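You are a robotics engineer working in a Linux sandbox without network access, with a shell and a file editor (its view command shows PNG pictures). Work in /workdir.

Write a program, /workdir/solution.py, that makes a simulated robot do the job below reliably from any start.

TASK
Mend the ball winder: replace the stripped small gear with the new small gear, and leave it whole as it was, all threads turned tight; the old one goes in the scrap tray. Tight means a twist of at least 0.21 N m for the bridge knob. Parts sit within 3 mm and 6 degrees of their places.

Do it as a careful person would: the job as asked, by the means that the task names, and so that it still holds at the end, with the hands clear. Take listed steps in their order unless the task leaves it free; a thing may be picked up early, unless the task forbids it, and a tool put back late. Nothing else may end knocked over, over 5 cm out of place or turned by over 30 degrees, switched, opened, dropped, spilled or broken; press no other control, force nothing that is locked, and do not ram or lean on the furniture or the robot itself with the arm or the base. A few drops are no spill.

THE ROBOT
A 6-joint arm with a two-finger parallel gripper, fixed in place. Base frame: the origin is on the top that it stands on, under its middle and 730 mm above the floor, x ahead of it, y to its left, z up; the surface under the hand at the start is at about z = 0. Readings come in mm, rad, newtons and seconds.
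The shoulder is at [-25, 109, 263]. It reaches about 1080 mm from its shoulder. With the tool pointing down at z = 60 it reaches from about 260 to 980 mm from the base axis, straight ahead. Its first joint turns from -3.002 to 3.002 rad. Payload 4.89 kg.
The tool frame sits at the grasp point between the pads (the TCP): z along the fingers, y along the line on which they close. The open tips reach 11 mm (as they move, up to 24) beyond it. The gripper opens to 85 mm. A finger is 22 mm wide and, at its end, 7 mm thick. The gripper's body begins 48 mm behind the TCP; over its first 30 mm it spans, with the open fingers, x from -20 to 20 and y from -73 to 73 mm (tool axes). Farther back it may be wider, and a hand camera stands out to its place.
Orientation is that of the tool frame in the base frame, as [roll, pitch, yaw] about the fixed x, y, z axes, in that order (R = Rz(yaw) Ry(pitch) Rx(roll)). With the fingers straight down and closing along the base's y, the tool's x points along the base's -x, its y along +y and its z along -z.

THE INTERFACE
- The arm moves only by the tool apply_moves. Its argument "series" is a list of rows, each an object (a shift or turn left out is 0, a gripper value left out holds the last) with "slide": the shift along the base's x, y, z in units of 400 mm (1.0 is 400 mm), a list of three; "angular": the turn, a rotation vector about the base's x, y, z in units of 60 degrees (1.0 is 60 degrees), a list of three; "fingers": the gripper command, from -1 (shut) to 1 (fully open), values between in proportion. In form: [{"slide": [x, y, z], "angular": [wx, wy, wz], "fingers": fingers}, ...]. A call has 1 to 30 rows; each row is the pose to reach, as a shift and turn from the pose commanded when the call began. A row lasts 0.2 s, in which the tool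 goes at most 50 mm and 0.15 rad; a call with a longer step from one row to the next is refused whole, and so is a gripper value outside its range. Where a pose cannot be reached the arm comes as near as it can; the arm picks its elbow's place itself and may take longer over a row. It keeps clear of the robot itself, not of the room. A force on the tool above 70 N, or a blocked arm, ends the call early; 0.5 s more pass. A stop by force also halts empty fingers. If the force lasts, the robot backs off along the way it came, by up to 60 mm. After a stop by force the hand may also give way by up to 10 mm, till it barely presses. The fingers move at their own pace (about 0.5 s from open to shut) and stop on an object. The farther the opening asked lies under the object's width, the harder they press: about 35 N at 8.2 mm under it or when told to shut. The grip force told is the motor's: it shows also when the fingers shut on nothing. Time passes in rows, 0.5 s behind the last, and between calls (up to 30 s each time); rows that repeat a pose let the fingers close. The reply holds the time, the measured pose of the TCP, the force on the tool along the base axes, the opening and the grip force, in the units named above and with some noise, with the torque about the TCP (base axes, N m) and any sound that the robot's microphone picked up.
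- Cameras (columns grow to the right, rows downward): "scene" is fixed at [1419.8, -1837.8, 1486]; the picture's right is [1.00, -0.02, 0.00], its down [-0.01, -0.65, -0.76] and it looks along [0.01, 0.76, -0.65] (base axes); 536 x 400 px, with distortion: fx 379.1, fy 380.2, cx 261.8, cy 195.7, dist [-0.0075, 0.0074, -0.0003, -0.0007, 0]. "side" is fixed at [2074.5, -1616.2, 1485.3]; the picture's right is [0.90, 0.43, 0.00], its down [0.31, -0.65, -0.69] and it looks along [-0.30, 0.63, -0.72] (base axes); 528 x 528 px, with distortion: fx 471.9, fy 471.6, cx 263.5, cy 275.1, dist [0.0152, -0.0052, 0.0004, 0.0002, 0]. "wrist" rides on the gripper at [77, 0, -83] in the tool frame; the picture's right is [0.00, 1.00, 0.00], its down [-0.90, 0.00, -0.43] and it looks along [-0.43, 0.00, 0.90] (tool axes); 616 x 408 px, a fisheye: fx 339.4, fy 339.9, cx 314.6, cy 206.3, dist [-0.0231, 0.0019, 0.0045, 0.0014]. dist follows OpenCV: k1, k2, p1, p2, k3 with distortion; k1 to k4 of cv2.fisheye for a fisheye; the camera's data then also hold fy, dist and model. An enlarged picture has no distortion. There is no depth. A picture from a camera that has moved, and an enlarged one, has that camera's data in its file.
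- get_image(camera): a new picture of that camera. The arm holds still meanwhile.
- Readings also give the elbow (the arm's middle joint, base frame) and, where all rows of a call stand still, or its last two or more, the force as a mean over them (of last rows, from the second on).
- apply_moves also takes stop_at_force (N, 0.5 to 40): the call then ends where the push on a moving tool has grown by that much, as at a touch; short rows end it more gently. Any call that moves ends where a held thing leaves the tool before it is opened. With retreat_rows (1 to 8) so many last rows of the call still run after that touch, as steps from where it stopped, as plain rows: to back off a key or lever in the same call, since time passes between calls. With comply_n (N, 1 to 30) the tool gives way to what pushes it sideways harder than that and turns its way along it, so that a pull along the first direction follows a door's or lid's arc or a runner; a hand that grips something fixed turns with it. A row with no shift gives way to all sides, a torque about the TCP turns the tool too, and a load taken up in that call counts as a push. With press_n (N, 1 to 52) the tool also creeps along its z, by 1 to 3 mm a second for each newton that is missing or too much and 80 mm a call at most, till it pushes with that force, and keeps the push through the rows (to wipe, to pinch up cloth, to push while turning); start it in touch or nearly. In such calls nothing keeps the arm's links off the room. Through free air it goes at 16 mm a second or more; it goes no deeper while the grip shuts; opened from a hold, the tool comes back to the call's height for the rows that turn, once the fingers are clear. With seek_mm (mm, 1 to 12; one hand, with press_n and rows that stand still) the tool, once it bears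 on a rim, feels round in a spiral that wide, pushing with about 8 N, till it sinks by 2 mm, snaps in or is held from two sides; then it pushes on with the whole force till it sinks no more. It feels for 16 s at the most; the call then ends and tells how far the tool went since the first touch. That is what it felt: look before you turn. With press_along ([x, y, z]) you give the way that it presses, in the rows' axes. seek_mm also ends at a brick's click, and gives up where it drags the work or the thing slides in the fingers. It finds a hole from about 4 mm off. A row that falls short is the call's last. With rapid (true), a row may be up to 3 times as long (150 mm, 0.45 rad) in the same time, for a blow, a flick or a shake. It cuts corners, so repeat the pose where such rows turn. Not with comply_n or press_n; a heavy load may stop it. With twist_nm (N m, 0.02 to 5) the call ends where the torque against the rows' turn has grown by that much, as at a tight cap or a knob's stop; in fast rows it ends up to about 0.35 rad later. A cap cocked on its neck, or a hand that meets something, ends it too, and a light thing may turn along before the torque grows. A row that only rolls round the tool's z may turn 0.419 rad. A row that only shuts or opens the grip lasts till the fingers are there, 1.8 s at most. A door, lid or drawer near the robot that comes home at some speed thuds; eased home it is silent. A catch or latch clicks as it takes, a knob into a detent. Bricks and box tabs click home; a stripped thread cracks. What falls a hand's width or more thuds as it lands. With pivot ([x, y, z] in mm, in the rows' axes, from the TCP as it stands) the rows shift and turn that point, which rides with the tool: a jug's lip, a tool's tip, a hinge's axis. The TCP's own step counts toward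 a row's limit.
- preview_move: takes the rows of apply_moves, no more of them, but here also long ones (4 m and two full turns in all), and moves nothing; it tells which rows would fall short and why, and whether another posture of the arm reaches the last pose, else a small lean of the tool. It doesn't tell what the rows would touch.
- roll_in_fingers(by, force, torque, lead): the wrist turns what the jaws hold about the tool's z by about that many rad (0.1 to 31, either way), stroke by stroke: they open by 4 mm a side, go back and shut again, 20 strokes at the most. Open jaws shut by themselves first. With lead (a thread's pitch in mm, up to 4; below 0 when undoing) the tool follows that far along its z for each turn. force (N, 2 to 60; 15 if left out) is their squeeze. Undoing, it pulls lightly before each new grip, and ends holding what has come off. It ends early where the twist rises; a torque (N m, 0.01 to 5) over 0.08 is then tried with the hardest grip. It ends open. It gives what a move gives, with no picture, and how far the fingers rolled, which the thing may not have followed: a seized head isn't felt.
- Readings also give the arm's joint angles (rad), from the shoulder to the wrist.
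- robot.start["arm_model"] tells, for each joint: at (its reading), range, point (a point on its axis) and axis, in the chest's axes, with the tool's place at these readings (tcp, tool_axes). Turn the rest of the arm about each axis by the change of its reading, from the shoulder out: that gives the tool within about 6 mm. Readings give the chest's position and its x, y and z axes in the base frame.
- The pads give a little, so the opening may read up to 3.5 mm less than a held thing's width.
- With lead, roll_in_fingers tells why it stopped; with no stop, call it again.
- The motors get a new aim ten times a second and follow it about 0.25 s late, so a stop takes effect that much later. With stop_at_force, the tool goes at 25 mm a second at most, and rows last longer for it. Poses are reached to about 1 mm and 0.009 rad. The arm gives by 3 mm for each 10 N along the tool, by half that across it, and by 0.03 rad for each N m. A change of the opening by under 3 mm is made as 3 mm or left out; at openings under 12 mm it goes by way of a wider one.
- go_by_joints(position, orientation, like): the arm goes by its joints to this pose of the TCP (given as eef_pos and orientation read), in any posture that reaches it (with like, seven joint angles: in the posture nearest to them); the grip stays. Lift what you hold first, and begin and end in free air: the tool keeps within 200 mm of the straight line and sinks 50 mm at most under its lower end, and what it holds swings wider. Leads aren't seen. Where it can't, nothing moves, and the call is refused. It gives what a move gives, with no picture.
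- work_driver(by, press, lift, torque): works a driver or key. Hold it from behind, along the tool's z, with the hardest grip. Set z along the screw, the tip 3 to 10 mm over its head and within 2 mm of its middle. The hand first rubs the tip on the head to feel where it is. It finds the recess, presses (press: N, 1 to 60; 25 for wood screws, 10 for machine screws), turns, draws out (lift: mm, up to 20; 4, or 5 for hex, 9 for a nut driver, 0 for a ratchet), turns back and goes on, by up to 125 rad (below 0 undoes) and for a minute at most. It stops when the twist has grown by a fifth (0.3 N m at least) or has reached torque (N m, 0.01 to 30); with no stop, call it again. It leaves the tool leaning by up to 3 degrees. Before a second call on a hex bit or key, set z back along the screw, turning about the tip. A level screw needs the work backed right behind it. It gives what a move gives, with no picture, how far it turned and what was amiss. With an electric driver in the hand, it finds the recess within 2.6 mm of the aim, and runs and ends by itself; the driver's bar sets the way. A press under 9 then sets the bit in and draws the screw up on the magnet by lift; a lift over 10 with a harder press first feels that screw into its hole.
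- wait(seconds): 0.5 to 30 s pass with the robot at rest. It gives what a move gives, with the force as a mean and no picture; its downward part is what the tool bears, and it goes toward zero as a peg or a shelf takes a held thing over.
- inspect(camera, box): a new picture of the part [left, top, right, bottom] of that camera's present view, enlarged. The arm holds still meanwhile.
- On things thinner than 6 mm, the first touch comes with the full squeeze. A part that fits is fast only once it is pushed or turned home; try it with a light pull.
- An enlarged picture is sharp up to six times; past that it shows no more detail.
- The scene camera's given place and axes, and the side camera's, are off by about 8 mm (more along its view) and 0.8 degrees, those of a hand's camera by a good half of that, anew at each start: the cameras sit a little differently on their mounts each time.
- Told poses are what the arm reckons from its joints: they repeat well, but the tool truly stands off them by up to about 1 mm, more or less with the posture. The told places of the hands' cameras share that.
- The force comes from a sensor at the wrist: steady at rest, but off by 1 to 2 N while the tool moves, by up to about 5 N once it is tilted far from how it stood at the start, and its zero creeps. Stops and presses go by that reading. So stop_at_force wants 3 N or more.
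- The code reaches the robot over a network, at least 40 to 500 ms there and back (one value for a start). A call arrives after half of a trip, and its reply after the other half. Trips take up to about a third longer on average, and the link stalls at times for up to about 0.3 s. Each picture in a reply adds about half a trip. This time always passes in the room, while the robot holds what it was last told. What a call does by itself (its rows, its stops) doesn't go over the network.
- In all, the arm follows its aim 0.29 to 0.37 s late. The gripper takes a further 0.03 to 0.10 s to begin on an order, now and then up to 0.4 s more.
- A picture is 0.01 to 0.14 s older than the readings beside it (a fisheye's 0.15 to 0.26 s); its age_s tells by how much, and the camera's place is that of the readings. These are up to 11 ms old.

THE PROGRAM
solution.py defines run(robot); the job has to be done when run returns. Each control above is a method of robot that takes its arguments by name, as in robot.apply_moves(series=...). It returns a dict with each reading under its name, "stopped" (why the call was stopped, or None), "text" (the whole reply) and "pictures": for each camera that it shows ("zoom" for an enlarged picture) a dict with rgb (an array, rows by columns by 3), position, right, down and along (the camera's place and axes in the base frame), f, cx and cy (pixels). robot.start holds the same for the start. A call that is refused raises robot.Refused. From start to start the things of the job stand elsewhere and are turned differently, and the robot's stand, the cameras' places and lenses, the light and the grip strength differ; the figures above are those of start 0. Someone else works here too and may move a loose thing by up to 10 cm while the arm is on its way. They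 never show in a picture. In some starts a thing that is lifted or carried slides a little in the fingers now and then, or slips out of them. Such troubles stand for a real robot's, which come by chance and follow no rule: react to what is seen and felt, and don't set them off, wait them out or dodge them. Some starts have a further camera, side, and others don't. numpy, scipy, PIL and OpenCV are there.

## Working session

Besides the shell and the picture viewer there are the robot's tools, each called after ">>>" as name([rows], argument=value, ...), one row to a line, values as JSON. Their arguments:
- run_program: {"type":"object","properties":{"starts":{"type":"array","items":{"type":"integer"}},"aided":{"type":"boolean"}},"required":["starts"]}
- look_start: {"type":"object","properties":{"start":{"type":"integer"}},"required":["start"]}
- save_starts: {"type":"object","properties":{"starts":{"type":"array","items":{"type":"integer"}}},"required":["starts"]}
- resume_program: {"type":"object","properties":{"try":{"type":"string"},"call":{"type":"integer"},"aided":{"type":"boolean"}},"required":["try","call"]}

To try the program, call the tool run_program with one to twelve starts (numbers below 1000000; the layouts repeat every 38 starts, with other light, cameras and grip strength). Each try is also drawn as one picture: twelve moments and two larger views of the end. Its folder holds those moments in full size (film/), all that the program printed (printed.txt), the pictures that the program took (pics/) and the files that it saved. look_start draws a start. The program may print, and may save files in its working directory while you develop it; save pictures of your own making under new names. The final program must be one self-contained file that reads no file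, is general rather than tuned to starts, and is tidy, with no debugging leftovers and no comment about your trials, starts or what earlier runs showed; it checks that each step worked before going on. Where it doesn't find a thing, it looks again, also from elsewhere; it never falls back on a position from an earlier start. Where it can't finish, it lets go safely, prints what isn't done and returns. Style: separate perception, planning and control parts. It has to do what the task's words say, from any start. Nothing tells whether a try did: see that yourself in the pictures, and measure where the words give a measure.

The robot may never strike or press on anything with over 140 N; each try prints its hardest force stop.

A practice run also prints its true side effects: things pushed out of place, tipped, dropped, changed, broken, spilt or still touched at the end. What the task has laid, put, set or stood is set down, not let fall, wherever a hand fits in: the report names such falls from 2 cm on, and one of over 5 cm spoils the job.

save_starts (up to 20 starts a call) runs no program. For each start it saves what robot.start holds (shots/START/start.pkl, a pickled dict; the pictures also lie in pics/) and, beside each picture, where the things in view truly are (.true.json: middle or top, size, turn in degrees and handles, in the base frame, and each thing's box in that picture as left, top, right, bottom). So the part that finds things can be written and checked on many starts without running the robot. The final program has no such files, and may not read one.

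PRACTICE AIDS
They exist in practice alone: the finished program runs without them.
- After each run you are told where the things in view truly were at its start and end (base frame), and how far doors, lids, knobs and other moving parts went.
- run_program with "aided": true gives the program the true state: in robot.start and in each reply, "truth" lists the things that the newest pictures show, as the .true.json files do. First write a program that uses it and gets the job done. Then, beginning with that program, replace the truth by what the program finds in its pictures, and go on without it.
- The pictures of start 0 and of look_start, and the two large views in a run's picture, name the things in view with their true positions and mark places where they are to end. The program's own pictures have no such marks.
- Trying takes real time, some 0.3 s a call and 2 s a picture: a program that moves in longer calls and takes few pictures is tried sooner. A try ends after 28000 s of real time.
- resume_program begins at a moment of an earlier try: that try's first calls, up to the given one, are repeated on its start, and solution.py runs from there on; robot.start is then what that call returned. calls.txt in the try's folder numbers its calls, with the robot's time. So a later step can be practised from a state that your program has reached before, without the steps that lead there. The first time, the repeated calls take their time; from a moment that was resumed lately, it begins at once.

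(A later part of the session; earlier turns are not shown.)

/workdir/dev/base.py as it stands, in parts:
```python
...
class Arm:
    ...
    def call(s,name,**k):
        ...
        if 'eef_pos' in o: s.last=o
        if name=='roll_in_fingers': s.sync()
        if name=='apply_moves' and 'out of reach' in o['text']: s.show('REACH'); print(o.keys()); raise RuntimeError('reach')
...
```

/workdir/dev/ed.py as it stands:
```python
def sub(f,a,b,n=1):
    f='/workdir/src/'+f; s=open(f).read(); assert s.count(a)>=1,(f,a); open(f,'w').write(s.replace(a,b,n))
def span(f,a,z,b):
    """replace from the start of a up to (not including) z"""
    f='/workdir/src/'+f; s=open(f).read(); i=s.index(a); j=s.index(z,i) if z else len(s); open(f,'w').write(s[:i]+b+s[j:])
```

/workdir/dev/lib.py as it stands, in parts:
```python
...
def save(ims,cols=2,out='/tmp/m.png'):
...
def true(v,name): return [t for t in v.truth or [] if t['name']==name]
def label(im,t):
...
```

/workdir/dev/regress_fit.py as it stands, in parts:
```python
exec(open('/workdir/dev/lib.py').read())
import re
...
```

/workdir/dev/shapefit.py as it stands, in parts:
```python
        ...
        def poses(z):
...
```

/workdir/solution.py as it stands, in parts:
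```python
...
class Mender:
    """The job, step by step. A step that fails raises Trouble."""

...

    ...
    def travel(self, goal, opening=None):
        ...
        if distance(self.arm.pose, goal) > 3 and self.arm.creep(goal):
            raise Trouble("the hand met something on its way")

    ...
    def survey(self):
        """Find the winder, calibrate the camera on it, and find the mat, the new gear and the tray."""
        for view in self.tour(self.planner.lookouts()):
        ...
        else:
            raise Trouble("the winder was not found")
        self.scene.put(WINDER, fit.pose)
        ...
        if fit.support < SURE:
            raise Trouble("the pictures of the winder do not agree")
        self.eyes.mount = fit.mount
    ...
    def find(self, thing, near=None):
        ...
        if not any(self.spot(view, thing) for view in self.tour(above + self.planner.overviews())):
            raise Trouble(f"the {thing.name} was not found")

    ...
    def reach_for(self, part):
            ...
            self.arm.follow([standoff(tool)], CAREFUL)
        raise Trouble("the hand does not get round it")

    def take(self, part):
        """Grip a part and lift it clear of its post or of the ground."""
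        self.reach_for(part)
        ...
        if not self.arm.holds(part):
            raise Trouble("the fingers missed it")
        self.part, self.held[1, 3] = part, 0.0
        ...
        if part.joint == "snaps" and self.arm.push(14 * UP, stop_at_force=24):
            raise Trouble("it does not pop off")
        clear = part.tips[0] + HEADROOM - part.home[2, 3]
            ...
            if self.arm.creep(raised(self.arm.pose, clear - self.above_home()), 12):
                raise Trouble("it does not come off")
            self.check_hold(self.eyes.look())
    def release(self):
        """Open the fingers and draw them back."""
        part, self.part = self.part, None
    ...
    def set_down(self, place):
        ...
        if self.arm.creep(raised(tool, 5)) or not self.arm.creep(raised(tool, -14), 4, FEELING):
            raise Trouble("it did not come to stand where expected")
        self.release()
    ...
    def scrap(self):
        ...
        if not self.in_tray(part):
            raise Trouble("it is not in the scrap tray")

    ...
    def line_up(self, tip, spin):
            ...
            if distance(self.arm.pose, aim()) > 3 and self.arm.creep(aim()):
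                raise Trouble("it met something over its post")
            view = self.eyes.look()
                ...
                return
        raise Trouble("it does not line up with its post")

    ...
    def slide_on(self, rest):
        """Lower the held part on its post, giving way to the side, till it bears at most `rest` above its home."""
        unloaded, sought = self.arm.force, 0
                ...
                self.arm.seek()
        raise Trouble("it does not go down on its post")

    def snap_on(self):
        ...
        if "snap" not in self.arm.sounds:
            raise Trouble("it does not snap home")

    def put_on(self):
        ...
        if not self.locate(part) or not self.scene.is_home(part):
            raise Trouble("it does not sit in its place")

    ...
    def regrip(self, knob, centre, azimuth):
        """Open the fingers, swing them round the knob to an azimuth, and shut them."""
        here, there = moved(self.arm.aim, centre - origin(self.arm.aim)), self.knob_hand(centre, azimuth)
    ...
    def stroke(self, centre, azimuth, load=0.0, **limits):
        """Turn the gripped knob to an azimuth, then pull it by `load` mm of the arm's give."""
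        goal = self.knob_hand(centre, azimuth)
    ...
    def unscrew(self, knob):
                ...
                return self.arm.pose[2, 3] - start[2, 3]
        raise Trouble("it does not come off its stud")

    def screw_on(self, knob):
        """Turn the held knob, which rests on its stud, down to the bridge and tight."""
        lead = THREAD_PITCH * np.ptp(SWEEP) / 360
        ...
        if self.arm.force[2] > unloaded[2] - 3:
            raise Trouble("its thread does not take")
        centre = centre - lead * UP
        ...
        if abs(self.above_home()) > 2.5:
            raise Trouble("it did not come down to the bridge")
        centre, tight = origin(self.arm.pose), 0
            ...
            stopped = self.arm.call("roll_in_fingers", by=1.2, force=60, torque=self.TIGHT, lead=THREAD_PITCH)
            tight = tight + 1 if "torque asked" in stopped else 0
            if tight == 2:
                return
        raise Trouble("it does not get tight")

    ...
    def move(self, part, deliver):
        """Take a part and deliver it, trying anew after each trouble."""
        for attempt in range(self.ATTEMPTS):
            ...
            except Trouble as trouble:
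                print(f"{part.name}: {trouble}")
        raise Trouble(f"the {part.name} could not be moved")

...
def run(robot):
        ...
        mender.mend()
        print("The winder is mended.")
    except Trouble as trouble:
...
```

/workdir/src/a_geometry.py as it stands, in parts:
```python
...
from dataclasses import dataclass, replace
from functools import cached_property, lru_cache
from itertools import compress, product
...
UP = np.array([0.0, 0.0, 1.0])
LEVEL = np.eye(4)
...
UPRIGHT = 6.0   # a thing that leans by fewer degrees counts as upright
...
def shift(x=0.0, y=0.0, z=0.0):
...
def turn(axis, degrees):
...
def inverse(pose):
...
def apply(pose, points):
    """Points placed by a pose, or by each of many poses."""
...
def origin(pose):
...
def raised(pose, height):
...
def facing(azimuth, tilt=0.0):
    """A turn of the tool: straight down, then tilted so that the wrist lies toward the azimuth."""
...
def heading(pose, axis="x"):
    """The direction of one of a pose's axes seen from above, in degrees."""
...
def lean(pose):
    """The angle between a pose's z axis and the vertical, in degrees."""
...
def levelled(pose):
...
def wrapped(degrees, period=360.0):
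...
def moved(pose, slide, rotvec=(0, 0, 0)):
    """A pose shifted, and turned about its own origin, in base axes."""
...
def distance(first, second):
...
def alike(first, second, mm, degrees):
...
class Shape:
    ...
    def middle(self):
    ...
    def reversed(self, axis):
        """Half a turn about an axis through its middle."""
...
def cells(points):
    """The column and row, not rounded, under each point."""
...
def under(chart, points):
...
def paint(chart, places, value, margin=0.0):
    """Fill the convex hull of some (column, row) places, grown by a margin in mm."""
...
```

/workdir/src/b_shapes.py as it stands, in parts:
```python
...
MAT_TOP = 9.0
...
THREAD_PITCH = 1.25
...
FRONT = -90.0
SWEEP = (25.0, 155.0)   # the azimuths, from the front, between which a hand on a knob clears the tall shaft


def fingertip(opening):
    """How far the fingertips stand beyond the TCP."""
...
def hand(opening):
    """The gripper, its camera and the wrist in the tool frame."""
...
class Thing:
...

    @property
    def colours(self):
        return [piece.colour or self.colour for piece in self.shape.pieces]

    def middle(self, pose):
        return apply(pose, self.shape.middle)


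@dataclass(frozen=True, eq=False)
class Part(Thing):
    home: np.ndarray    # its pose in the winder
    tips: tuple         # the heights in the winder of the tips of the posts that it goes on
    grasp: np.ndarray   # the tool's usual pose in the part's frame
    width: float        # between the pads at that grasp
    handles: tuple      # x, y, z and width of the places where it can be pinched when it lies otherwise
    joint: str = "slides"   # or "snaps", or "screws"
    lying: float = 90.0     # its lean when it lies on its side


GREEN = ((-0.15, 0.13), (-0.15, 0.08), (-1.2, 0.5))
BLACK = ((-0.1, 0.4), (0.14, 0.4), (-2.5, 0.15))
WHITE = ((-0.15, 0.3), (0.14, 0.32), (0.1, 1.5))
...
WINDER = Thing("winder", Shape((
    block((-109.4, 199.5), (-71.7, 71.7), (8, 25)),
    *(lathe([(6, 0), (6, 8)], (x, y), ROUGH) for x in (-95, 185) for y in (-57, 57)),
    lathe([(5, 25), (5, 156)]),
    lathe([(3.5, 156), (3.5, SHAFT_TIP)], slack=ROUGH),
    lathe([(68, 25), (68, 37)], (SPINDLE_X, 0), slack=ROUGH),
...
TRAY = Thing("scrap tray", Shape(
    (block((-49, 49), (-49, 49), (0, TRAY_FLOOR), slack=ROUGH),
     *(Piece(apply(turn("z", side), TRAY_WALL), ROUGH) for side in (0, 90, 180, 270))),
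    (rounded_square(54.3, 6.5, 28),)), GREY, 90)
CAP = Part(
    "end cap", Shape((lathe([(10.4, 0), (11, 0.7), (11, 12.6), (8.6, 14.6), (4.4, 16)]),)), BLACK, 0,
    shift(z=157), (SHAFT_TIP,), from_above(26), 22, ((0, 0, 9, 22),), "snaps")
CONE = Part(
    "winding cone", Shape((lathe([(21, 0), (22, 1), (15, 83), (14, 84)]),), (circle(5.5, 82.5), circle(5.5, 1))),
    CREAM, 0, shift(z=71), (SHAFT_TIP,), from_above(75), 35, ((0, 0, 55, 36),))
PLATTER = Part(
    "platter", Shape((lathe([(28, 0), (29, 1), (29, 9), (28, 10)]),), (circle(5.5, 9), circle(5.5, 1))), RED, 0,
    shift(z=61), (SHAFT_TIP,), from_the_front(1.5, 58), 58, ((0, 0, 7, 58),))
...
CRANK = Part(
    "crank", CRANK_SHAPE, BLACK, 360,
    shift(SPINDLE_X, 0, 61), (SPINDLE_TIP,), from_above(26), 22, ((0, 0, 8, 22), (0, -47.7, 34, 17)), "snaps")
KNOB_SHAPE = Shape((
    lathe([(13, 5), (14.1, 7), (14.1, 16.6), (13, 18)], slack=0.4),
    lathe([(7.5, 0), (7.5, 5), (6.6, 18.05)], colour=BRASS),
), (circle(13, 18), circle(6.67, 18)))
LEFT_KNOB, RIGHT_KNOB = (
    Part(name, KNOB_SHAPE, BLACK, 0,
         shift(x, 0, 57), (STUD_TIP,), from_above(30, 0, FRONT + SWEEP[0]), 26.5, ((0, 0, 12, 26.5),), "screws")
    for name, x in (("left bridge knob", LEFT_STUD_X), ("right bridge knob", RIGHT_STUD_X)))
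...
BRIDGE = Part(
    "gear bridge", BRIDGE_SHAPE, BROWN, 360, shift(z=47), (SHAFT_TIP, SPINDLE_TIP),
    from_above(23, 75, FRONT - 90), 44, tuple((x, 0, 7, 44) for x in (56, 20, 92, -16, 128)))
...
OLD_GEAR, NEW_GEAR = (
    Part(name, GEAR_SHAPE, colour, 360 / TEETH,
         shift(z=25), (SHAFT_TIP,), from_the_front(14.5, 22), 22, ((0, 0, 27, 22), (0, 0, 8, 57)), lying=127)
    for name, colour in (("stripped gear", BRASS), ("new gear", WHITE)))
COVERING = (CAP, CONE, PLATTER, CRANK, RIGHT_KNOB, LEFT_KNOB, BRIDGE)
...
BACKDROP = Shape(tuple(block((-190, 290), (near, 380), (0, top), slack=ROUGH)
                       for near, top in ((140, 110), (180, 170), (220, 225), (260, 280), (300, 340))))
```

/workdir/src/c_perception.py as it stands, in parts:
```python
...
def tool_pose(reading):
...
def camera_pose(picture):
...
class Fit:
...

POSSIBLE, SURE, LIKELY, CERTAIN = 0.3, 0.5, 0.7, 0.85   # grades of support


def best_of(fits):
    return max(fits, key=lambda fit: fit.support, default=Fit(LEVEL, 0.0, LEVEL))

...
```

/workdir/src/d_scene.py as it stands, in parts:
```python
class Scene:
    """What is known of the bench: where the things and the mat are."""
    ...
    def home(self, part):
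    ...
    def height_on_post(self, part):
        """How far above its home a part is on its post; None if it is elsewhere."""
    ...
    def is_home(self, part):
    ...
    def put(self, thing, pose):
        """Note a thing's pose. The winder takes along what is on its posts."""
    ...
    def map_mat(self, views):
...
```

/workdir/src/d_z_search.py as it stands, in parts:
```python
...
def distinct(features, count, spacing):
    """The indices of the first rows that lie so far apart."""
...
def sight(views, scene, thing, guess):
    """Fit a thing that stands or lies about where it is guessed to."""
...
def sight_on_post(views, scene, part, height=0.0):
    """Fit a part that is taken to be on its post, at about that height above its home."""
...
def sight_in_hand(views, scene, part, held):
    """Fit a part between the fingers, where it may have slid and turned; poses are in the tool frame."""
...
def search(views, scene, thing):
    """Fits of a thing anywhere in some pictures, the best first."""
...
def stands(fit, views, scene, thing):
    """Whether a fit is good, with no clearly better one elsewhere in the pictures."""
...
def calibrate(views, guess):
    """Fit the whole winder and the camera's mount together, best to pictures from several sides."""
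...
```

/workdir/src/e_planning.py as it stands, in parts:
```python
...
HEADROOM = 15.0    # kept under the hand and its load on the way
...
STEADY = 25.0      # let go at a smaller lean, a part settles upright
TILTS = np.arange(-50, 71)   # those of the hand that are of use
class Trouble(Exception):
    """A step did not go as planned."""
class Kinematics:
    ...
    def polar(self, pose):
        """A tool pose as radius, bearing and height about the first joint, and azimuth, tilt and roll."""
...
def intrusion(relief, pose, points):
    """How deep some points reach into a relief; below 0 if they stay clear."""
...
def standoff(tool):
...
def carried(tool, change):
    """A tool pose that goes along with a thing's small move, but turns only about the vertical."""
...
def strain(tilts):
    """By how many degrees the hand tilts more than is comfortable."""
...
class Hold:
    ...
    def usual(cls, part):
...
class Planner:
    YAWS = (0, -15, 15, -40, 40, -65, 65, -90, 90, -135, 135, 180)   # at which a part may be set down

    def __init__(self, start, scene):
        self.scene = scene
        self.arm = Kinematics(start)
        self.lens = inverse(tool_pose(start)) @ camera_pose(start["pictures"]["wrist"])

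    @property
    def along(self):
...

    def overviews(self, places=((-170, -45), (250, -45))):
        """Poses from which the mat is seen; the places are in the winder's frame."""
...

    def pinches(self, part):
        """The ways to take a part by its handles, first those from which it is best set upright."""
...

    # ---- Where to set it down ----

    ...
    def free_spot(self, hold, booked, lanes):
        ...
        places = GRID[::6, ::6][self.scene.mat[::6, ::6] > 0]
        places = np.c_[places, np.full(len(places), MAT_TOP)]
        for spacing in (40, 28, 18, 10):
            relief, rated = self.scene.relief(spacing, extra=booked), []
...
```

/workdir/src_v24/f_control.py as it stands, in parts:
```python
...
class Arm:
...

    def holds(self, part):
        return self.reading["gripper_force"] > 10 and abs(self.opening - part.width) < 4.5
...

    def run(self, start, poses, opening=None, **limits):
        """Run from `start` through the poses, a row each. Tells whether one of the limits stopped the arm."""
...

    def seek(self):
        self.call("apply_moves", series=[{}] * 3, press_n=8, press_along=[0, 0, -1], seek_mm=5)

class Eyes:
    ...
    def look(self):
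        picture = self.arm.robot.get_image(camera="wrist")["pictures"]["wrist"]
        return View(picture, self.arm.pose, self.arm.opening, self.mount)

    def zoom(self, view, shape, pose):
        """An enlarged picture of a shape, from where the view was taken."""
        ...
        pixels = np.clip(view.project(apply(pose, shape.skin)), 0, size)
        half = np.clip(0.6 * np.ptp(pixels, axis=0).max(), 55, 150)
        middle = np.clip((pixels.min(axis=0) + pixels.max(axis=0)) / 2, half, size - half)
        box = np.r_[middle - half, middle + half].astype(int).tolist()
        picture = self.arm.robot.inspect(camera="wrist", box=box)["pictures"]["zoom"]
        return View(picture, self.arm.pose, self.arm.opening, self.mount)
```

```bash
cd /workdir; python3 - <<'E'
exec(open('dev/ed.py').read())
span('e_planning.py','    def pinches(self, part):','    # ---- Where to set it down','''    def usual_grasps(self, part):
        """The usual grasp of an upright part, at each of the turns that leave it as it is; the handiest first."""
        pose = self.scene.poses[part]
        turned = [levelled(pose) @ turn("z", spin) for spin in np.arange(0, 359, part.period or 15)]
        turned.sort(key=lambda each: abs(wrapped(heading(each) - self.along)))
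        return [(each @ part.grasp, Hold.usual(part)) for each in turned if lean(pose) < UPRIGHT]

    def pinches(self, part):
        """The ways to take a part by its handles, first those from which it is best set upright."""
        pose, rated = self.scene.poses[part], []
        first, step = (heading(pose, "y"), 90) if part.period == 360 else (heading(pose, "z"), 15)
        for azimuth in first + np.arange(0, 360, step):
            askew = abs(facing(azimuth)[:3, 1] @ pose[:3, 2])
            if askew > 0.5:
                continue
            for (*point, width), tilt, bite in product(part.handles, TILTS[::10], (9, 5)):
                tool = shift(*apply(pose, point)) @ facing(azimuth, tilt) @ shift(z=bite - fingertip(width))
                hold = Hold(part, inverse(tool) @ pose, width)
                awkward = strain(tilt) + 0.15 * abs(tilt) + 0.05 * abs(wrapped(azimuth - self.along - FRONT))
                rated.append((hold.rest[1] + awkward + 400 * askew - bite, tool, hold))
        return [(tool, hold) for _, tool, hold in sorted(rated, key=lambda entry: entry[0]) if hold.has_room]

    def grasp(self, part):
        """The tool's pose at which to take a part, and the hold that it gives."""
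        if self.scene.height_on_post(part) is not None:
            return levelled(self.scene.poses[part]) @ part.grasp, Hold.usual(part)
        for grasps, margin in ((self.usual_grasps, 8), (self.usual_grasps, 2), (self.pinches, 3)):
            relief = self.scene.relief(margin, without=[part])
            for tool, hold in grasps(part):
                if self.can_work(tool, hold.opening, relief):
                    return tool, hold
        raise Trouble("the hand has no room to take it")

''')
span('f_control.py','    def holds(self, part):','    def run(self','''    @property
    def holds(self):
        return self.reading["gripper_force"] > 10 and self.opening > 4

    def ask(self, control, **arguments):
        try:
            return getattr(self.robot, control)(**arguments)
        except self.robot.Refused as refusal:
            raise Trouble(f"the robot refused: {refusal}") from refusal

    def call(self, control, **arguments):
        """Work a control that moves; gives the reason why it stopped early, if it did."""
        self.reading = self.ask(control, **arguments)
        self.aim = self.pose
        self.sounds += str(self.reading.get("heard") or "")
        stopped = self.reading["stopped"] or ""
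        if "left the tool" in stopped:
            raise Trouble("it slipped from the fingers")
        return stopped

''')
sub('f_control.py','''    def seek(self):
''','''    def shut_on(self, width):
        """Shut the fingers; tells whether they met something of that width."""
        self.grip(0)
        return self.holds and abs(self.opening - width) < 4.5

    def seek(self):
''')
sub('f_control.py','self.arm.robot.get_image(camera="wrist")','self.arm.ask("get_image", camera="wrist")')
sub('f_control.py','self.arm.robot.inspect(camera="wrist", box=box)','self.arm.ask("inspect", camera="wrist", box=box)')
sub('f_control.py','np.clip(0.6 * np.ptp(pixels, axis=0).max(), 55, 150)','np.clip(margin * np.ptp(pixels, axis=0).max(), 55, 150)')
sub('f_control.py','def zoom(self, view, shape, pose):','def zoom(self, view, shape, pose, margin=0.6):')
E
cat > src/g_job.py <<'E'


class Mender:
    """The job, step by step. A step that fails raises Trouble."""

    ATTEMPTS = 10
    TIGHT = 0.38   # N m

    def __init__(self, robot):
        self.arm = Arm(robot)
        self.eyes = Eyes(self.arm)
        self.scene = Scene()
        self.planner = Planner(robot.start, self.scene)
        self.hold = None   # of the part that is between the fingers

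    # ---- Getting about ----

    def lift(self):
        """Raise the held part clear of all that is under it; tells whether it came."""
        start = self.arm.pose
        for _ in range(3):
            rise = intrusion(self.scene.relief(4), self.arm.pose, self.hold.points) + HEADROOM
            if rise < 4:
                return True
            if self.arm.creep(raised(self.arm.pose, rise), 12):
                self.arm.creep(start)
                return False
            self.look()
        return False

    def fly(self, goal, opening=None):
        """Go to a pose, or to as near over it as the way is free."""
        load = hand(round(max(self.arm.opening, opening or 0))).skin
        if self.hold:
            if not self.lift():
                raise Trouble("it does not come off")
            load = np.vstack([load, self.hold.points])
        self.arm.follow(self.planner.route(self.arm.pose, goal, load), CAREFUL if self.hold else BRISK, opening)

    def travel(self, goal, opening=None):
        self.fly(goal, opening)
        if distance(self.arm.pose, goal) > 3 and self.arm.creep(goal):
            raise Trouble("the hand met something on its way")

    # ---- Looking ----

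    def look(self):
        """A picture. It also brings the pose of the part between the fingers up to date."""
        view = self.eyes.look()
        if self.hold:
            part, held = self.hold.part, self.hold.pose
            if not self.arm.holds:
                raise Trouble("it is no longer between the fingers")
            fit = sight_in_hand([self.eyes.zoom(view, part.shape, view.tool @ held), view], self.scene, part, held)
            if fit.support > POSSIBLE:
                self.hold = Hold(part, fit.pose, self.hold.width)
            view.load = [(part.shape, view.tool @ self.hold.pose)]
        return view

    def tour(self, poses):
        """Pictures from those of the poses that there are."""
        for pose in poses:
            if pose is not None:
                self.fly(pose, None if self.hold else FULL_OPENING)
                yield self.look()

    def examine(self, thing, guess):
        """The best fit of a thing to near pictures, from several sides, of the place where it is guessed to be."""
        views = []
        for view in self.tour(self.planner.sides(thing.middle(guess), 170 + 1.5 * thing.shape.size)):
            views += [view, self.eyes.zoom(view, thing.shape, guess, 0.8)]
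            views[-1].load = view.load
        return next(iter(search(views, self.scene, thing) if views else ()), NO_FIT)

    def pursue(self, thing, views):
        """Look closer at whatever may be a thing in some pictures; tells whether it was found."""
        hints = [fit.pose for fit in search(views, self.scene, thing) if fit.support > POSSIBLE] if views else []
        best = NO_FIT
        for index in distinct(np.array([thing.middle(hint) for hint in hints]), 3, 40):
            best = best_of([best, self.examine(thing, hints[index])])
            if best.support > LIKELY:
                break
        if best.support > SURE:
            self.scene.put(thing, best.pose)
        return best.support > SURE

    def find(self, thing):
        """Look for a thing from several places, first over the one where it was."""
        rounds = [self.planner.overviews(places) for places in self.planner.OVERVIEWS]
        if thing in self.scene.poses:
            rounds.insert(0, [self.planner.viewpoint(thing.middle(self.scene.poses[thing]) * [1, 1, 0], 320)])
            if thing is not WINDER:
                del self.scene.poses[thing]
        if not any(self.pursue(thing, list(self.tour(poses))) for poses in rounds):
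            raise Trouble(f"the {thing.name} was not found")

    def locate(self, thing):
        """Bring a thing's pose up to date from where the hand is; tells whether it is still where it was."""
        before, view = self.scene.poses[thing], self.look()
        height = self.scene.height_on_post(thing)
        for each in (thing,) if height is None else (WINDER, thing):
            if height is None or each is WINDER:
                fit = sight([view], self.scene, each, self.scene.poses[each])
            else:
                fit = sight_on_post([view], self.scene, each, height)
            if not stands(fit, [view], self.scene, each):
                self.find(each)
                return False
            self.scene.put(each, fit.pose)
        return alike(before, self.scene.poses[thing], 5, 15)

    def survey(self):
        """Find the winder, calibrate the camera on it, and find the mat, the new gear and the tray."""
        fits = map(search_winder, self.tour(self.planner.lookouts()))
        fit = next((fit for fit in fits if fit.support > LIKELY), None)
        if fit is None:
            raise Trouble("the winder was not found")
        self.scene.put(WINDER, fit.pose)
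        self.scene.fixtures = [(BACKDROP, fit.pose)]
        for part in (*COVERING, OLD_GEAR):
            self.scene.put(part, self.scene.home(part))
        overviews = list(self.tour(self.planner.overviews(self.planner.OVERVIEWS[0])))
        sides = list(self.tour(self.planner.sides(apply(fit.pose, (45, 0, 30)), 330)))
        fit = calibrate(overviews + sides, fit.pose)
        if fit.support < SURE:
            raise Trouble("the pictures of the winder do not agree")
        self.eyes.mount = fit.mount
        self.scene.put(WINDER, fit.pose)
        self.scene.map_mat(overviews)
        for thing in (TRAY, NEW_GEAR):
            if not self.pursue(thing, overviews):
                self.find(thing)

    # ---- Taking and letting go ----

    def reach_for(self, part):
        """Bring the open fingers round a part, following it if it is moved meanwhile. Gives its width there."""
        for _ in range(self.ATTEMPTS):
            if part not in self.scene.poses:
                self.find(part)
            (tool, hold), pose = self.planner.grasp(part), self.scene.poses[part]
            self.travel(standoff(tool), hold.opening)
            if not self.locate(part):
                continue
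            tool, pose = carried(tool, self.scene.poses[part] @ inverse(pose)), self.scene.poses[part]
            self.arm.follow([standoff(tool)], CAREFUL)
            self.arm.creep(tool)
            if distance(self.arm.pose, tool) < 2.5:
                view = self.look()
                views = [self.eyes.zoom(view, part.shape, pose), view]
                fit = sight(views, self.scene, part, pose)
                goal = carried(tool, fit.pose @ inverse(pose))
                if distance(goal, tool) < 3 and stands(fit, views, self.scene, part):
                    self.scene.put(part, fit.pose)
                    self.arm.creep(goal, step=FEELING)
                    return hold.width
            self.arm.follow([standoff(tool)], CAREFUL)
        raise Trouble("the hand does not get round it")

    def take(self, part):
        """Grip a part and lift it clear of its post or of the ground."""
        width = self.reach_for(part)
        on_post = self.scene.height_on_post(part) is not None
        held = inverse(self.arm.pose) @ self.scene.poses.pop(part)
        self.hold = Hold(part, held, width)
        if part.joint == "screws" and on_post:
            self.unscrew()
        elif not self.arm.shut_on(width):
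            self.release()
            raise Trouble("the fingers missed it")
        if part.joint == "snaps" and on_post and self.arm.push(14 * UP, stop_at_force=24):
            raise Trouble("it does not pop off")
        if not self.lift():
            raise Trouble("it does not come off")

    def release(self):
        """Open the fingers and draw them back."""
        hold, self.hold = self.hold, None
        self.scene.put(hold.part, self.arm.pose @ hold.pose)
        self.arm.grip(hold.opening)
        self.arm.follow([standoff(self.arm.pose)], CAREFUL / 2)

    def set_down(self, place):
        """Lower the held part, which hangs over the place, until it is borne; let go, and see how it lies."""
        part, tool = self.hold.part, self.hold.tool(place)
        ground = under(self.scene.relief(), part.middle(place))
        if self.arm.creep(raised(tool, 5)) or not self.arm.creep(raised(tool, -14), 4, FEELING):
            raise Trouble("it did not come to stand where expected")
        self.release()
        self.scene.put(part, raised(levelled(place), ground - place[2, 3]) if lean(place) < STEADY else place)
        self.locate(part)

    def park(self):
        """Stand the held part on a free place of the mat."""
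        part = self.hold.part
        for _ in range(self.ATTEMPTS):
            planned, place = self.hold, self.planner.parking(self.hold)
            self.travel(planned.tool(raised(place, HEADROOM + 3)))
            self.look()
            if alike(planned.pose, self.hold.pose, 4, 5):
                break
        try:
            self.set_down(place)
        finally:
            if self.hold:   # something unseen may lie there
                self.scene.fixtures.append((KNOB_SHAPE, shift(*part.middle(place)[:2], MAT_TOP)))
        if lean(self.scene.poses[part]) > UPRIGHT:
            raise Trouble("it does not stand upright yet")

    def scrap(self):
        part = self.hold.part
        for _ in range(self.ATTEMPTS):
            self.travel(standoff(self.hold.tool(raised(self.planner.place_in_tray(self.hold), 40))))
            if self.locate(TRAY):
                break
        place = self.planner.place_in_tray(self.hold)
        self.travel(self.hold.tool(raised(place, 40)))
        self.set_down(place)
        self.locate(TRAY)
        *aside, height = part.middle(inverse(self.scene.poses[TRAY]) @ self.scene.poses[part])
        if np.abs(aside).max() > 30 or height > 35:
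            raise Trouble("it is not in the scrap tray")

    # ---- Putting parts on ----

    def above_home(self):
        return origin(inverse(self.scene.home(self.hold.part)) @ self.arm.pose @ self.hold.pose)[2]

    def line_up(self, tip):
        """Hold the part right over a post, a little above its tip."""
        part = self.hold.part
        spin = turn("z", np.ptp(SWEEP) * (part.joint == "screws"))

        def aim():
            if not self.hold.is_usual:
                raise Trouble("it has to be set down and taken anew")
            return self.hold.tool(raised(self.scene.home(part), tip + HEADROOM - part.home[2, 3]) @ spin)

        if tip == part.tips[0]:
            self.travel(aim())
        for _ in range(self.ATTEMPTS):
            if distance(self.arm.pose, aim()) > 3 and self.arm.creep(aim()):
                raise Trouble("it met something over its post")
            if not self.locate(WINDER):
                raise Trouble("the winder has been moved")
            close = alike(self.arm.pose, aim(), 2, 1.5)
            self.arm.creep(aim(), step=FEELING)
            if close:
                return
        raise Trouble("it does not line up with its post")

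    def slide_on(self, rest):
        """Lower the held part on its post, giving way to the side, till it bears at most `rest` above its home."""
        part, unloaded, sought = self.hold.part, self.arm.force, 0
        for _ in range(25):
            height = self.above_home()
            at_tip = min(abs(height + part.home[2, 3] - tip) for tip in part.tips) < HEADROOM + 2
            slow = at_tip or height < rest + 14
            depth = 18 if slow else min(height - rest - 10, 45)
            aside = (self.arm.force - unloaded) * [1, 1, 0]
            if np.linalg.norm(aside) > 2:
                self.arm.push(0.12 * aside)
            if not self.arm.push(-depth * UP, FEELING if slow else GUARDED, stop_at_force=7):
                continue
            stuck = height - self.above_home() < 1.5
            if stuck:
                self.look()
            if self.above_home() < rest:
                return
            if stuck:
                sought += 1
                if sought > 2:
                    break
                self.arm.seek()
        raise Trouble("it does not go down on its post")

    def snap_on(self):
        for depth in (7, 2, 2):
            self.arm.push(-depth * UP, 1.0)
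            if "snap" in self.arm.sounds:
                break
        self.arm.push(origin(self.arm.pose) - origin(self.arm.aim))
        if "snap" not in self.arm.sounds:
            raise Trouble("it does not snap home")

    def put_on(self):
        part = self.hold.part
        for tip in part.tips:
            self.line_up(tip)
        self.arm.sounds = ""
        self.slide_on({"slides": 2.0, "snaps": 3.5, "screws": 10.0}[part.joint])
        if part.joint == "snaps":
            self.snap_on()
        if part.joint == "screws":
            self.screw_on()
        self.release()
        self.scene.put(part, self.scene.home(part))
        self.locate(part)
        if not self.scene.is_home(part):
            raise Trouble("it does not sit in its place")

    # ---- The knobs ----

    def knob_hand(self, centre, azimuth):
        return shift(*centre) @ facing(self.planner.along + FRONT + azimuth)

    def regrip(self, centre, azimuth):
        """Open the fingers, swing them round the knob to an azimuth, and shut them."""
        here, there = moved(self.arm.aim, centre - origin(self.arm.aim)), self.knob_hand(centre, azimuth)
        self.arm.run(self.arm.aim, [here] * 2 + spaced([here, there], BRISK, 0.4) + [there], self.hold.opening - 2)
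        if not self.arm.shut_on(self.hold.width):
            raise Trouble("the fingers missed it")

    def stroke(self, centre, azimuth, load=0.0, **limits):
        """Turn the gripped knob to an azimuth, then pull it by `load` mm of the arm's give."""
        goal = self.knob_hand(centre, azimuth)
        rows = spaced([self.arm.aim, goal], BRISK, 0.4) + [raised(goal, load)] * 3
        return self.arm.run(self.arm.aim, rows, **limits)

    def unscrew(self):
        """Turn the knob that the fingers are round off its stud."""
        self.arm.aim = self.arm.pose
        centre, unloaded = origin(self.arm.pose), self.arm.force
        for _ in range(30):
            self.regrip(centre, SWEEP[0])
            centre = centre + LEAD * UP
            self.stroke(centre + 0.5 * UP, SWEEP[1], load=3.0)
            if self.arm.pose[2, 3] > centre[2] + 2.2 and self.arm.force[2] > unloaded[2] - 2.5:
                return
        raise Trouble("it does not come off its stud")

    def screw_on(self):
        """Turn the held knob, which rests on its stud, down to the bridge and tight."""
        centre, unloaded = origin(self.arm.pose), self.arm.force
        self.arm.push(-UP)
        self.stroke(centre - (LEAD + 1) * UP, SWEEP[0], load=4.0)
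        if self.arm.force[2] > unloaded[2] - 3:
            raise Trouble("its thread does not take")
        centre = centre - LEAD * UP
        for _ in range(25):
            self.regrip(centre, SWEEP[1])
            centre = centre - LEAD * UP
            if self.stroke(centre - 0.5 * UP, SWEEP[0], twist_nm=0.15):
                break
        if abs(self.above_home()) > 2.5:
            raise Trouble("it did not come down to the bridge")
        there, tight = self.knob_hand(origin(self.arm.pose), 125), 0
        for _ in range(5):
            self.arm.grip(self.hold.opening - 2)
            self.arm.run(self.arm.pose, spaced([self.arm.pose, there], BRISK, 0.4) + [there])
            stopped = self.arm.call("roll_in_fingers", by=1.2, force=60, torque=self.TIGHT, lead=THREAD_PITCH)
            tight = tight + 1 if "torque asked" in stopped else 0
            if tight == 2:
                return
        raise Trouble("it does not get tight")

    # ---- The whole job ----

    def recover(self):
        """After a trouble, free the hand of its part. Tells whether that was parked; else it is looked for."""
        part = self.hold.part
        if self.arm.holds and self.lift():
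            self.park()
            return True
        self.release()
        self.find(part)
        return False

    def move(self, part, deliver):
        """Take a part and deliver it, trying anew after each trouble."""
        for _ in range(self.ATTEMPTS):
            try:
                if not (self.hold and self.recover() and deliver == self.park):
                    self.take(part)
                    deliver()
                return
            except Trouble as trouble:
                print(f"{part.name}: {trouble}")
        raise Trouble(f"the {part.name} could not be moved")

    def steps(self):
        """The job's steps in their order: what each is called, and what does it."""
        moves = [("take off the", part, self.park) for part in COVERING] + [("scrap the", OLD_GEAR, self.scrap)]
        moves += [("put on the", part, self.put_on) for part in (NEW_GEAR, *reversed(COVERING))]
        return [("survey the bench", self.survey)] + [
            (f"{words} {part.name}", partial(self.move, part, deliver)) for words, part, deliver in moves]

    def withdraw(self):
        """Set down whatever is still held, and take the hand away."""
        with suppress(Trouble):
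            if self.hold and self.arm.holds:
                self.park()
        with suppress(Trouble):
            if self.hold:
                if self.arm.holds:
                    self.arm.creep(raised(self.arm.pose, -self.arm.pose[2, 3]), 4)
                self.release()
            if WINDER in self.scene.poses:
                next(self.tour(self.planner.overviews([(45, 0)])), None)


def run(robot):
    mender = Mender(robot)
    steps = mender.steps()
    try:
        while steps:
            steps[0][1]()
            del steps[0]
        print("The winder is mended.")
    except Trouble as trouble:
        print(f"Stopped, because {trouble}. Not done: {', '.join(words for words, _ in steps)}.")
    finally:
        mender.withdraw()
E
python3 - <<'E'
exec(open('/workdir/dev/ed.py').read())
sub('a_geometry.py','import cached_property, lru_cache','import cached_property, lru_cache, partial')
sub('b_shapes.py','''a hand on a knob clears the tall shaft
''','''a hand on a knob clears the tall shaft
LEAD = THREAD_PITCH * np.ptp(SWEEP) / 360   # a knob's travel in one such sweep
''')
sub('c_perception.py','''def best_of(fits):
    return max(fits, key=lambda fit: fit.support, default=Fit(LEVEL, 0.0, LEVEL))''','''def best_of(fits):
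    return max(fits, key=lambda fit: fit.support, default=NO_FIT)''')
sub('c_perception.py','''# grades of support
''','''# grades of support
NO_FIT = Fit(LEVEL, 0.0, LEVEL)
''')
sub('e_planning.py','''at which a part may be set down
''','''at which a part may be set down
    OVERVIEWS = (((-170, -45), (250, -45)), ((-330, -45), (45, -140), (400, -45)), ((-120, 90), (200, 90)))
''')
sub('e_planning.py','def overviews(self, places=((-170, -45), (250, -45))):','def overviews(self, places):')
E
cat > src/z_debug.py <<'E'


# ---------------- development only ----------------
import pickle, time, traceback
np.set_printoptions(precision=1, suppress=True, linewidth=220)
NAMES = {CAP: 'end cap', CONE: 'winding cone', PLATTER: 'platter', CRANK: 'winder crank', LEFT_KNOB: 'bridge knob', RIGHT_KNOB: 'bridge knob',
         BRIDGE: 'gear bridge', OLD_GEAR: 'stripped small gear', NEW_GEAR: 'new small gear', TRAY: 'winder scrap', WINDER: 'ball winder base'}
CENTRES = {CAP: (0, 0, 8), CONE: (0, 0, 42), PLATTER: (0, 0, 5), CRANK: (0, -22.5, 24.5), LEFT_KNOB: (0, 0, 9), RIGHT_KNOB: (0, 0, 9), BRIDGE: (56, 0, 5),
           OLD_GEAR: (0, 0, 18), NEW_GEAR: (0, 0, 18), TRAY: (0, 0, 4), WINDER: (45, 0, 83.5)}
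class D: truth = []; n = 0; calls = 0; m = None; log = None; last = ''; clock = 0; quiet = 0
def log(*a):
    if not D.quiet: print(f'[{D.calls} {D.clock:.0f}s]', *a, file=D.log, flush=True)
def six(T): return np.r_[T[:3, 3], np.degrees(Rotation.from_matrix(T[:3, :3]).as_rotvec())]
def versus(thing, pose):
    c = apply(pose, CENTRES[thing])
    L = [t for t in D.truth if t['name'] in (NAMES[thing], thing.name)]
    if not L: return f'at {c} lean {lean(pose):.1f} (no truth)'
    t = min(L, key=lambda t: np.linalg.norm(c - (t.get('centre') or t['top'])))
    return f"at {c} err {c - (t.get('centre') or t['top'])} yaw {heading(pose):.1f}/{t['yaw']} lean {lean(pose):.1f}/{t.get('tilt')}"
class Spy:
    def __init__(s, r): s.r = r; s.start = r.start; s.Refused = r.Refused
    def __getattr__(s, name):
        def f(**k):
            o = getattr(s.r, name)(**k); D.calls += 1; D.clock = o.get('clock', D.clock)
            if o.get('pictures'): D.truth = o.get('truth') or []
            if name in ('apply_moves', 'roll_in_fingers', 'wait'):
                opts = {a: b for a, b in k.items() if a != 'series'}
                log('    .', name[:5], len(k.get('series', ())), opts or '', 'p', np.array(o['eef_pos']), 'o', np.degrees(D.m.planner.arm.polar(tool_pose(o))[3:5]).round().astype(int), 'f', np.array(o.get('mean force') or o['ft_force']), 'tz', o['torque'][2], 'w', o['width'], o['gripper_force'], o.get('heard') or '', (o['stopped'] or '')[:90],
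                    'REACH' if 'out of reach' in o['text'] else '')
            return o
        return f
def wrap(owner, name, after=None, before=None, quiet=0):
    old = getattr(owner, name) if not isinstance(owner, dict) else owner[name]
    def new(*a, **k):
        if before: before(*a, **k)
        D.quiet += quiet
        try: r = old(*a, **k)
        finally: D.quiet -= quiet
        if after: after(r, *a, **k)
        return r
    owner.__setitem__(name, new) if isinstance(owner, dict) else setattr(owner, name, new)
def state():
    m = D.m
    return dict(poses={t.name: p for t, p in m.scene.poses.items()}, part=m.hold and m.hold.part.name, held=m.hold and m.hold.pose, mount=m.eyes.mount,
                fixtures=[p for _, p in m.scene.fixtures[:1]], mat=np.packbits(m.scene.mat))
def keep(v, *a):
    D.n += 1; D.last = f'v_{D.calls:04d}'
    pic = dict(jpg=cv2.imencode('.jpg', v.rgb, [1, 97, cv2.IMWRITE_JPEG_SAMPLING_FACTOR, cv2.IMWRITE_JPEG_SAMPLING_FACTOR_444])[1], told=v.told, focal=v.focal, centre=v.centre, fisheye=v.fisheye, tool=v.tool, opening=v.opening, truth=D.truth, **state())
    pic['mat'] = None if D.n != 20 else pic['mat']
    pickle.dump(pic, open(D.last + '.pk', 'wb'))
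wrap(Eyes, 'look', keep); wrap(Eyes, 'zoom', keep)
G = globals()
wrap(G, 'sight', lambda r, views, scene, thing, guess: log('  sight', D.last, thing.name, f'{r.support:.2f}', 'moved', origin(r.pose) - origin(guess), versus(thing, r.pose)))
wrap(G, 'sight_on_post', lambda r, views, scene, thing, h=0: log('  onpost', D.last, thing.name, f'{r.support:.2f}', six(inverse(scene.home(thing)) @ r.pose), versus(thing, r.pose)))
wrap(G, 'sight_in_hand', lambda r, views, scene, thing, held: log('  inhand', D.last, thing.name, f'{r.support:.2f}', 'slid', six(shift(z=-15) @ r.pose @ inverse(held) @ shift(z=15)), versus(thing, views[0].tool @ r.pose)))
wrap(G, 'search', lambda r, views, scene, thing: log('  SEARCH', D.last, len(views), thing.name, [round(float(f.support), 2) for f in r[:5]], versus(thing, r[0].pose) if r else ''), quiet=1)
wrap(G, 'search_winder', lambda r, view: log('  winder', f'{r.support:.2f}', versus(WINDER, r.pose)), quiet=1)
wrap(G, 'calibrate', lambda r, views, *a: log('  calibrate', len(views), f'{r.support:.2f}', six(r.mount), versus(WINDER, r.pose)))
for name in ('take', 'park', 'scrap', 'put_on', 'recover', 'find', 'unscrew', 'screw_on', 'slide_on', 'withdraw'):
    wrap(Mender, name, before=lambda m, *a, name=name: log(name.upper(), *[getattr(x, 'name', x) for x in a], m.hold.part.name if m.hold else ''))
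wrap(Mender, 'examine', before=lambda m, thing, guess: log('EXAMINE', thing.name, versus(thing, guess)))
wrap(Planner, 'parking', lambda r, p, hold: log('  spot', hold.part.name, origin(r), f'lean {lean(r):.0f} hand', np.degrees(p.arm.polar(hold.tool(r))[3:5])), quiet=1)
wrap(Planner, 'grasp', lambda r, p, part: log('  grasp', part.name, origin(r[0]), np.degrees(p.arm.polar(r[0])[3:5]), 'w', r[1].width, f'rest lean {lean(r[1].rest[0]):.0f}', 'usual' if r[1].is_usual else 'PINCH'))
_init = Trouble.__init__
def _trouble(s, *a): _init(s, *a); log('TROUBLE', *a, '<-', '/'.join(f.name for f in traceback.extract_stack()[-9:-1] if f.name != 'new'))
Trouble.__init__ = _trouble
wrap(Mender, '__init__', lambda r, m, robot: setattr(D, 'm', m))
_run = run
def run(robot):
    D.log = open('log.txt', 'w'); t = time.process_time()
    try: _run(Spy(robot))
    except SystemExit: pass
    log('cpu', time.process_time() - t)
E
dev/build.sh; awk 'length>120{print FILENAME": "FNR": "length}' src/[a-g]*
```

```text
1856 solution.py
src/d_z_search.py: 42: 123
src/d_z_search.py: 125: 122
src/d_z_search.py: 143: 122
src/d_z_search.py: 190: 121
```

```bash
cd /workdir; python3 - <<'E'
exec(open('/workdir/dev/ed.py').read())
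span('g_job.py','''        try:
            self.set_down(place)''','''        if lean(self.scene.poses[part]) > UPRIGHT''','''        self.planner.shunned.append(part.middle(place))   # and stays so if something unseen lies there
        self.set_down(place)
        self.planner.shunned.pop()
''')
sub('e_planning.py','''@ camera_pose(start["pictures"]["wrist"])
''','''@ camera_pose(start["pictures"]["wrist"])
        self.shunned = []   # points near which nothing is to be set down
''')
sub('e_planning.py','''        places = np.c_[places, np.full(len(places), MAT_TOP)]
''','''        for point in self.shunned:
            places = places[np.linalg.norm(places - point[:2], axis=1) > 50]
        places = np.c_[places, np.full(len(places), MAT_TOP)]
''')
E
cat > dev/layouts.py <<'E'
import json
def layout(n):
    T={}
    for f in glob.glob(f'/workdir/shots/{n}/pics/*.true.json'):
        d=json.load(open(f))
        for t in (d if isinstance(d,list) else d.get('things',d)): T.setdefault(t['name'],t)
    st=pickle.load(open(f'/workdir/shots/{n}/start.pkl','rb')); sc=Scene(); pl=Planner(st,sc)
    pl.lo=[p is not None for p in pl.lookouts()]; pl.first=pl.route(tool_pose(st),next(p for p in pl.lookouts() if p is not None),hand(85).skin)
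    c=T['winding cone']['centre']; W=shift(c[0],c[1],9)@turn('z',90); sc.put(WINDER,W); sc.fixtures=[(BACKDROP,W)]
    for p in (*COVERING,OLD_GEAR): sc.put(p,sc.home(p))
    paint(sc.mat,cells(apply(W,[(x,y,0) for x in (-388,488) for y in (-208,118)])),1)
    g=T['new small gear']['centre']; sc.put(NEW_GEAR,shift(g[0],g[1],9)@turn('z',90))
    t=T.get('scrap tray') or T.get('winder scrap') or dict(top=[c[0]+105,c[1]+340],yaw=90); q=t.get('centre') or t['top']; sc.put(TRAY,shift(q[0],q[1],9)@turn('z',t['yaw']))
    return sc,pl
def load_of(h): return np.vstack([hand(round(h.width)).skin,h.points])
def az(pl,tool): return np.degrees(pl.arm.polar(tool)[3:5]).round().astype(int).tolist()
E
cat > dev/plantest.py <<'E'
exec(open('/workdir/dev/lib.py').read()); exec(open('/workdir/dev/layouts.py').read())
ims=[]
for n in range(38):
    sc,pl=layout(n); t0=time.time(); out=[]
    W=sc.poses[WINDER]
    views=[[p for o in pl.OVERVIEWS for p in pl.overviews(o)],pl.sides(apply(W,(45,0,30)),330),pl.sides(TRAY.middle(sc.poses[TRAY]),310),pl.sides(NEW_GEAR.middle(sc.poses[NEW_GEAR]),240)]
    try:
        at=pl.first[-1]
        for v in sum(views,[]):
            if v is not None: at=pl.route(at,v,hand(85).skin)[-1]
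        for p in COVERING:
            h=Hold.usual(p); a=h.tool(raised(sc.home(p),p.tips[0]+15-p.home[2,3]))
            pl.route(at,standoff(pl.grasp(p)[0]),hand(h.opening).skin)
            del sc.poses[p]
            spot=pl.parking(h); at=h.tool(raised(spot,18))
            pl.route(a,at,load_of(h)); pl.route(at,a,load_of(h))
            sc.put(p,levelled(spot)); at=standoff(h.tool(spot)); out.append(round(wrapped(heading(spot)-90)))
        h=Hold.usual(OLD_GEAR); a=h.tool(raised(sc.home(OLD_GEAR),157)); del sc.poses[OLD_GEAR]
        place=pl.place_in_tray(h); pl.route(a,standoff(h.tool(raised(place,40))),load_of(h)); sc.put(OLD_GEAR,place)
        out.append(az(pl,h.tool(place))); at=standoff(h.tool(place))
        for p in (NEW_GEAR,*COVERING[::-1]):
            tool,h=pl.grasp(p); pl.route(at,standoff(tool),hand(h.opening).skin)
            if p is NEW_GEAR or not h.is_usual: out.append((p.name,az(pl,tool),bool(h.is_usual)))
            if p is NEW_GEAR: R=sc.relief()[530:1000,530:770].T
            del sc.poses[p]; at=h.tool(raised(sc.home(p),p.tips[0]+15-p.home[2,3])@turn('z',130*(p.joint=='screws'))); pl.route(raised(tool,15),at,load_of(h)); sc.put(p,sc.home(p))
    except Trouble as e: out.append((e,p.name))
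    print(n,sum(pl.lo),[sum(p is None for p in v) for v in views],'%.1fs'%(time.time()-t0),out)
    ims.append(label(cv2.applyColorMap(np.uint8(np.clip(np.sqrt(R)*22,0,255)),cv2.COLORMAP_VIRIDIS)[:,:,::-1],str(n)))
save(ims[20:36],4)
E
python3 dev/plantest.py
```

```text
0 5 [0, 0, 0, 0] 8.1s [0, 0, 0, 0, 0, 0, 0, [-40, 55], ('new gear', [0, 55], True)]
1 5 [0, 0, 0, 0] 8.3s [0, 0, 0, 0, 0, 0, 0, [0, 55], ('new gear', [0, 55], True)]
2 5 [0, 0, 0, 0] 8.3s [0, 0, 0, 0, 0, 0, 0, [-40, 55], ('new gear', [0, 55], True)]
3 5 [0, 0, 0, 0] 8.2s [0, 0, 0, 0, 0, 0, 0, [-40, 55], ('new gear', [0, 55], True)]
4 5 [0, 0, 0, 0] 8.2s [0, 0, 0, 0, 0, 0, 0, [-40, 55], ('new gear', [0, 55], True)]
5 5 [0, 0, 2, 0] 8.1s [0, 0, 0, 0, 0, 0, 0, [-40, 55], ('new gear', [0, 55], True)]
6 5 [0, 0, 2, 0] 8.1s [0, 0, 0, 0, 0, 0, 0, [-40, 55], ('new gear', [0, 55], True)]
7 5 [0, 0, 0, 0] 9.0s [0, 0, 0, 0, 0, -40, 0, [-15, 55], ('new gear', [0, 55], True)]
8 5 [0, 0, 0, 0] 11.4s [0, 0, 0, 0, 0, 0, 0, [-40, 55], ('new gear', [0, 55], True)]
9 5 [0, 0, 0, 0] 8.2s [0, 0, 0, 0, 0, 0, 0, [-40, 55], ('new gear', [0, 55], True)]
10 5 [0, 0, 0, 0] 9.4s [0, 0, 0, 0, 0, 0, 0, [-40, 55], ('new gear', [0, 55], True)]
11 5 [0, 0, 0, 0] 8.4s [0, 0, 0, 0, 0, 0, 0, [-15, 55], ('new gear', [0, 55], True)]
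12 5 [0, 0, 0, 0] 8.1s [0, 0, 0, 0, 0, 0, 0, [0, 55], ('new gear', [0, 55], True)]
13 5 [0, 0, 0, 0] 8.3s [0, 0, 0, 0, 0, 0, 0, [-15, 55], ('new gear', [0, 55], True)]
14 5 [0, 0, 0, 0] 10.0s [0, 0, 0, 0, 0, 0, 0, [-40, 55], ('new gear', [0, 55], True)]
15 5 [0, 0, 0, 0] 8.5s [0, 0, 0, 0, 0, 0, 0, [-40, 55], ('new gear', [0, 55], True)]
16 5 [0, 0, 0, 0] 8.6s [0, 0, 0, 0, 0, 0, 0, [-40, 55], ('new gear', [0, 55], True)]
17 5 [0, 0, 2, 0] 8.1s [0, 0, 0, 0, 0, 0, -40, [-40, 55], ('new gear', [0, 55], True)]
18 5 [0, 0, 0, 0] 10.0s [0, 0, 0, 0, 0, 0, 0, [-40, 55], ('new gear', [0, 55], True)]
19 5 [0, 0, 0, 0] 8.3s [0, 0, 0, 0, 0, 0, 0, [-40, 55], ('new gear', [0, 55], True)]
20 5 [0, 0, 0, 0] 8.4s [0, 0, 0, 0, 0, 0, 0, [-40, 55], ('new gear', [0, 55], True)]
21 5 [0, 0, 0, 0] 11.5s [0, 0, 0, 0, 0, 0, -40, [-40, 55], ('new gear', [0, 55], True)]
22 5 [0, 0, 0, 0] 8.0s [0, 0, 0, 0, 0, 0, 0, [-40, 55], ('new gear', [0, 55], True)]
23 5 [0, 0, 0, 0] 11.5s [0, 0, 0, 0, 0, 0, -40, [-40, 55], ('new gear', [0, 55], True)]
24 5 [0, 0, 0, 0] 8.1s [0, 0, 0, 0, 0, 0, -40, [-40, 55], ('new gear', [0, 55], True)]
25 5 [0, 0, 0, 0] 15.5s [0, 0, 0, 0, 0, 0, 90, [-15, 55], ('new gear', [0, 55], True)]
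26 5 [0, 0, 0, 0] 8.6s [0, 0, 0, 0, 0, 0, 0, [-40, 55], ('new gear', [0, 55], True)]
27 5 [0, 0, 0, 0] 15.0s [0, 0, 0, 0, 0, 0, 0, [-40, 55], ('new gear', [0, 55], True)]
28 5 [0, 0, 0, 0] 7.9s [0, 0, 0, 0, 0, 0, 0, [-40, 55], ('new gear', [0, 55], True)]
29 5 [0, 0, 0, 0] 7.9s [0, 0, 0, 0, 0, 0, 0, [-40, 55], ('new gear', [0, 55], True)]
30 5 [0, 0, 0, 0] 8.5s [0, 0, 0, 0, 0, 0, 0, [-40, 55], ('new gear', [0, 55], True)]
31 5 [0, 0, 0, 0] 7.1s [0, 0, 0, 0, 0, 0, 0, [-40, 55], ('new gear', [0, 55], True)]
32 5 [0, 0, 0, 0] 9.6s [0, 0, 0, 0, 0, 0, 0, [-40, 55], ('new gear', [0, 55], True)]
33 5 [0, 0, 0, 0] 8.5s [0, 0, 0, 0, 0, 0, -40, [-40, 55], ('new gear', [0, 55], True)]
34 5 [0, 0, 0, 0] 8.7s [0, 0, 15, 0, 0, 0, 0, [-40, 55], ('new gear', [0, 55], True)]
35 5 [0, 0, 0, 0] 8.6s [0, 0, 0, 0, 0, 0, 0, [-40, 55], ('new gear', [0, 55], True)]
36 5 [0, 0, 0, 0] 9.1s [0, 0, 0, 0, 0, 0, 0, [-40, 55], ('new gear', [0, 55], True)]
37 5 [0, 0, 0, 0] 9.3s [0, 0, 0, 0, 0, 0, 0, [-40, 55], ('new gear', [0, 55], True)]
```

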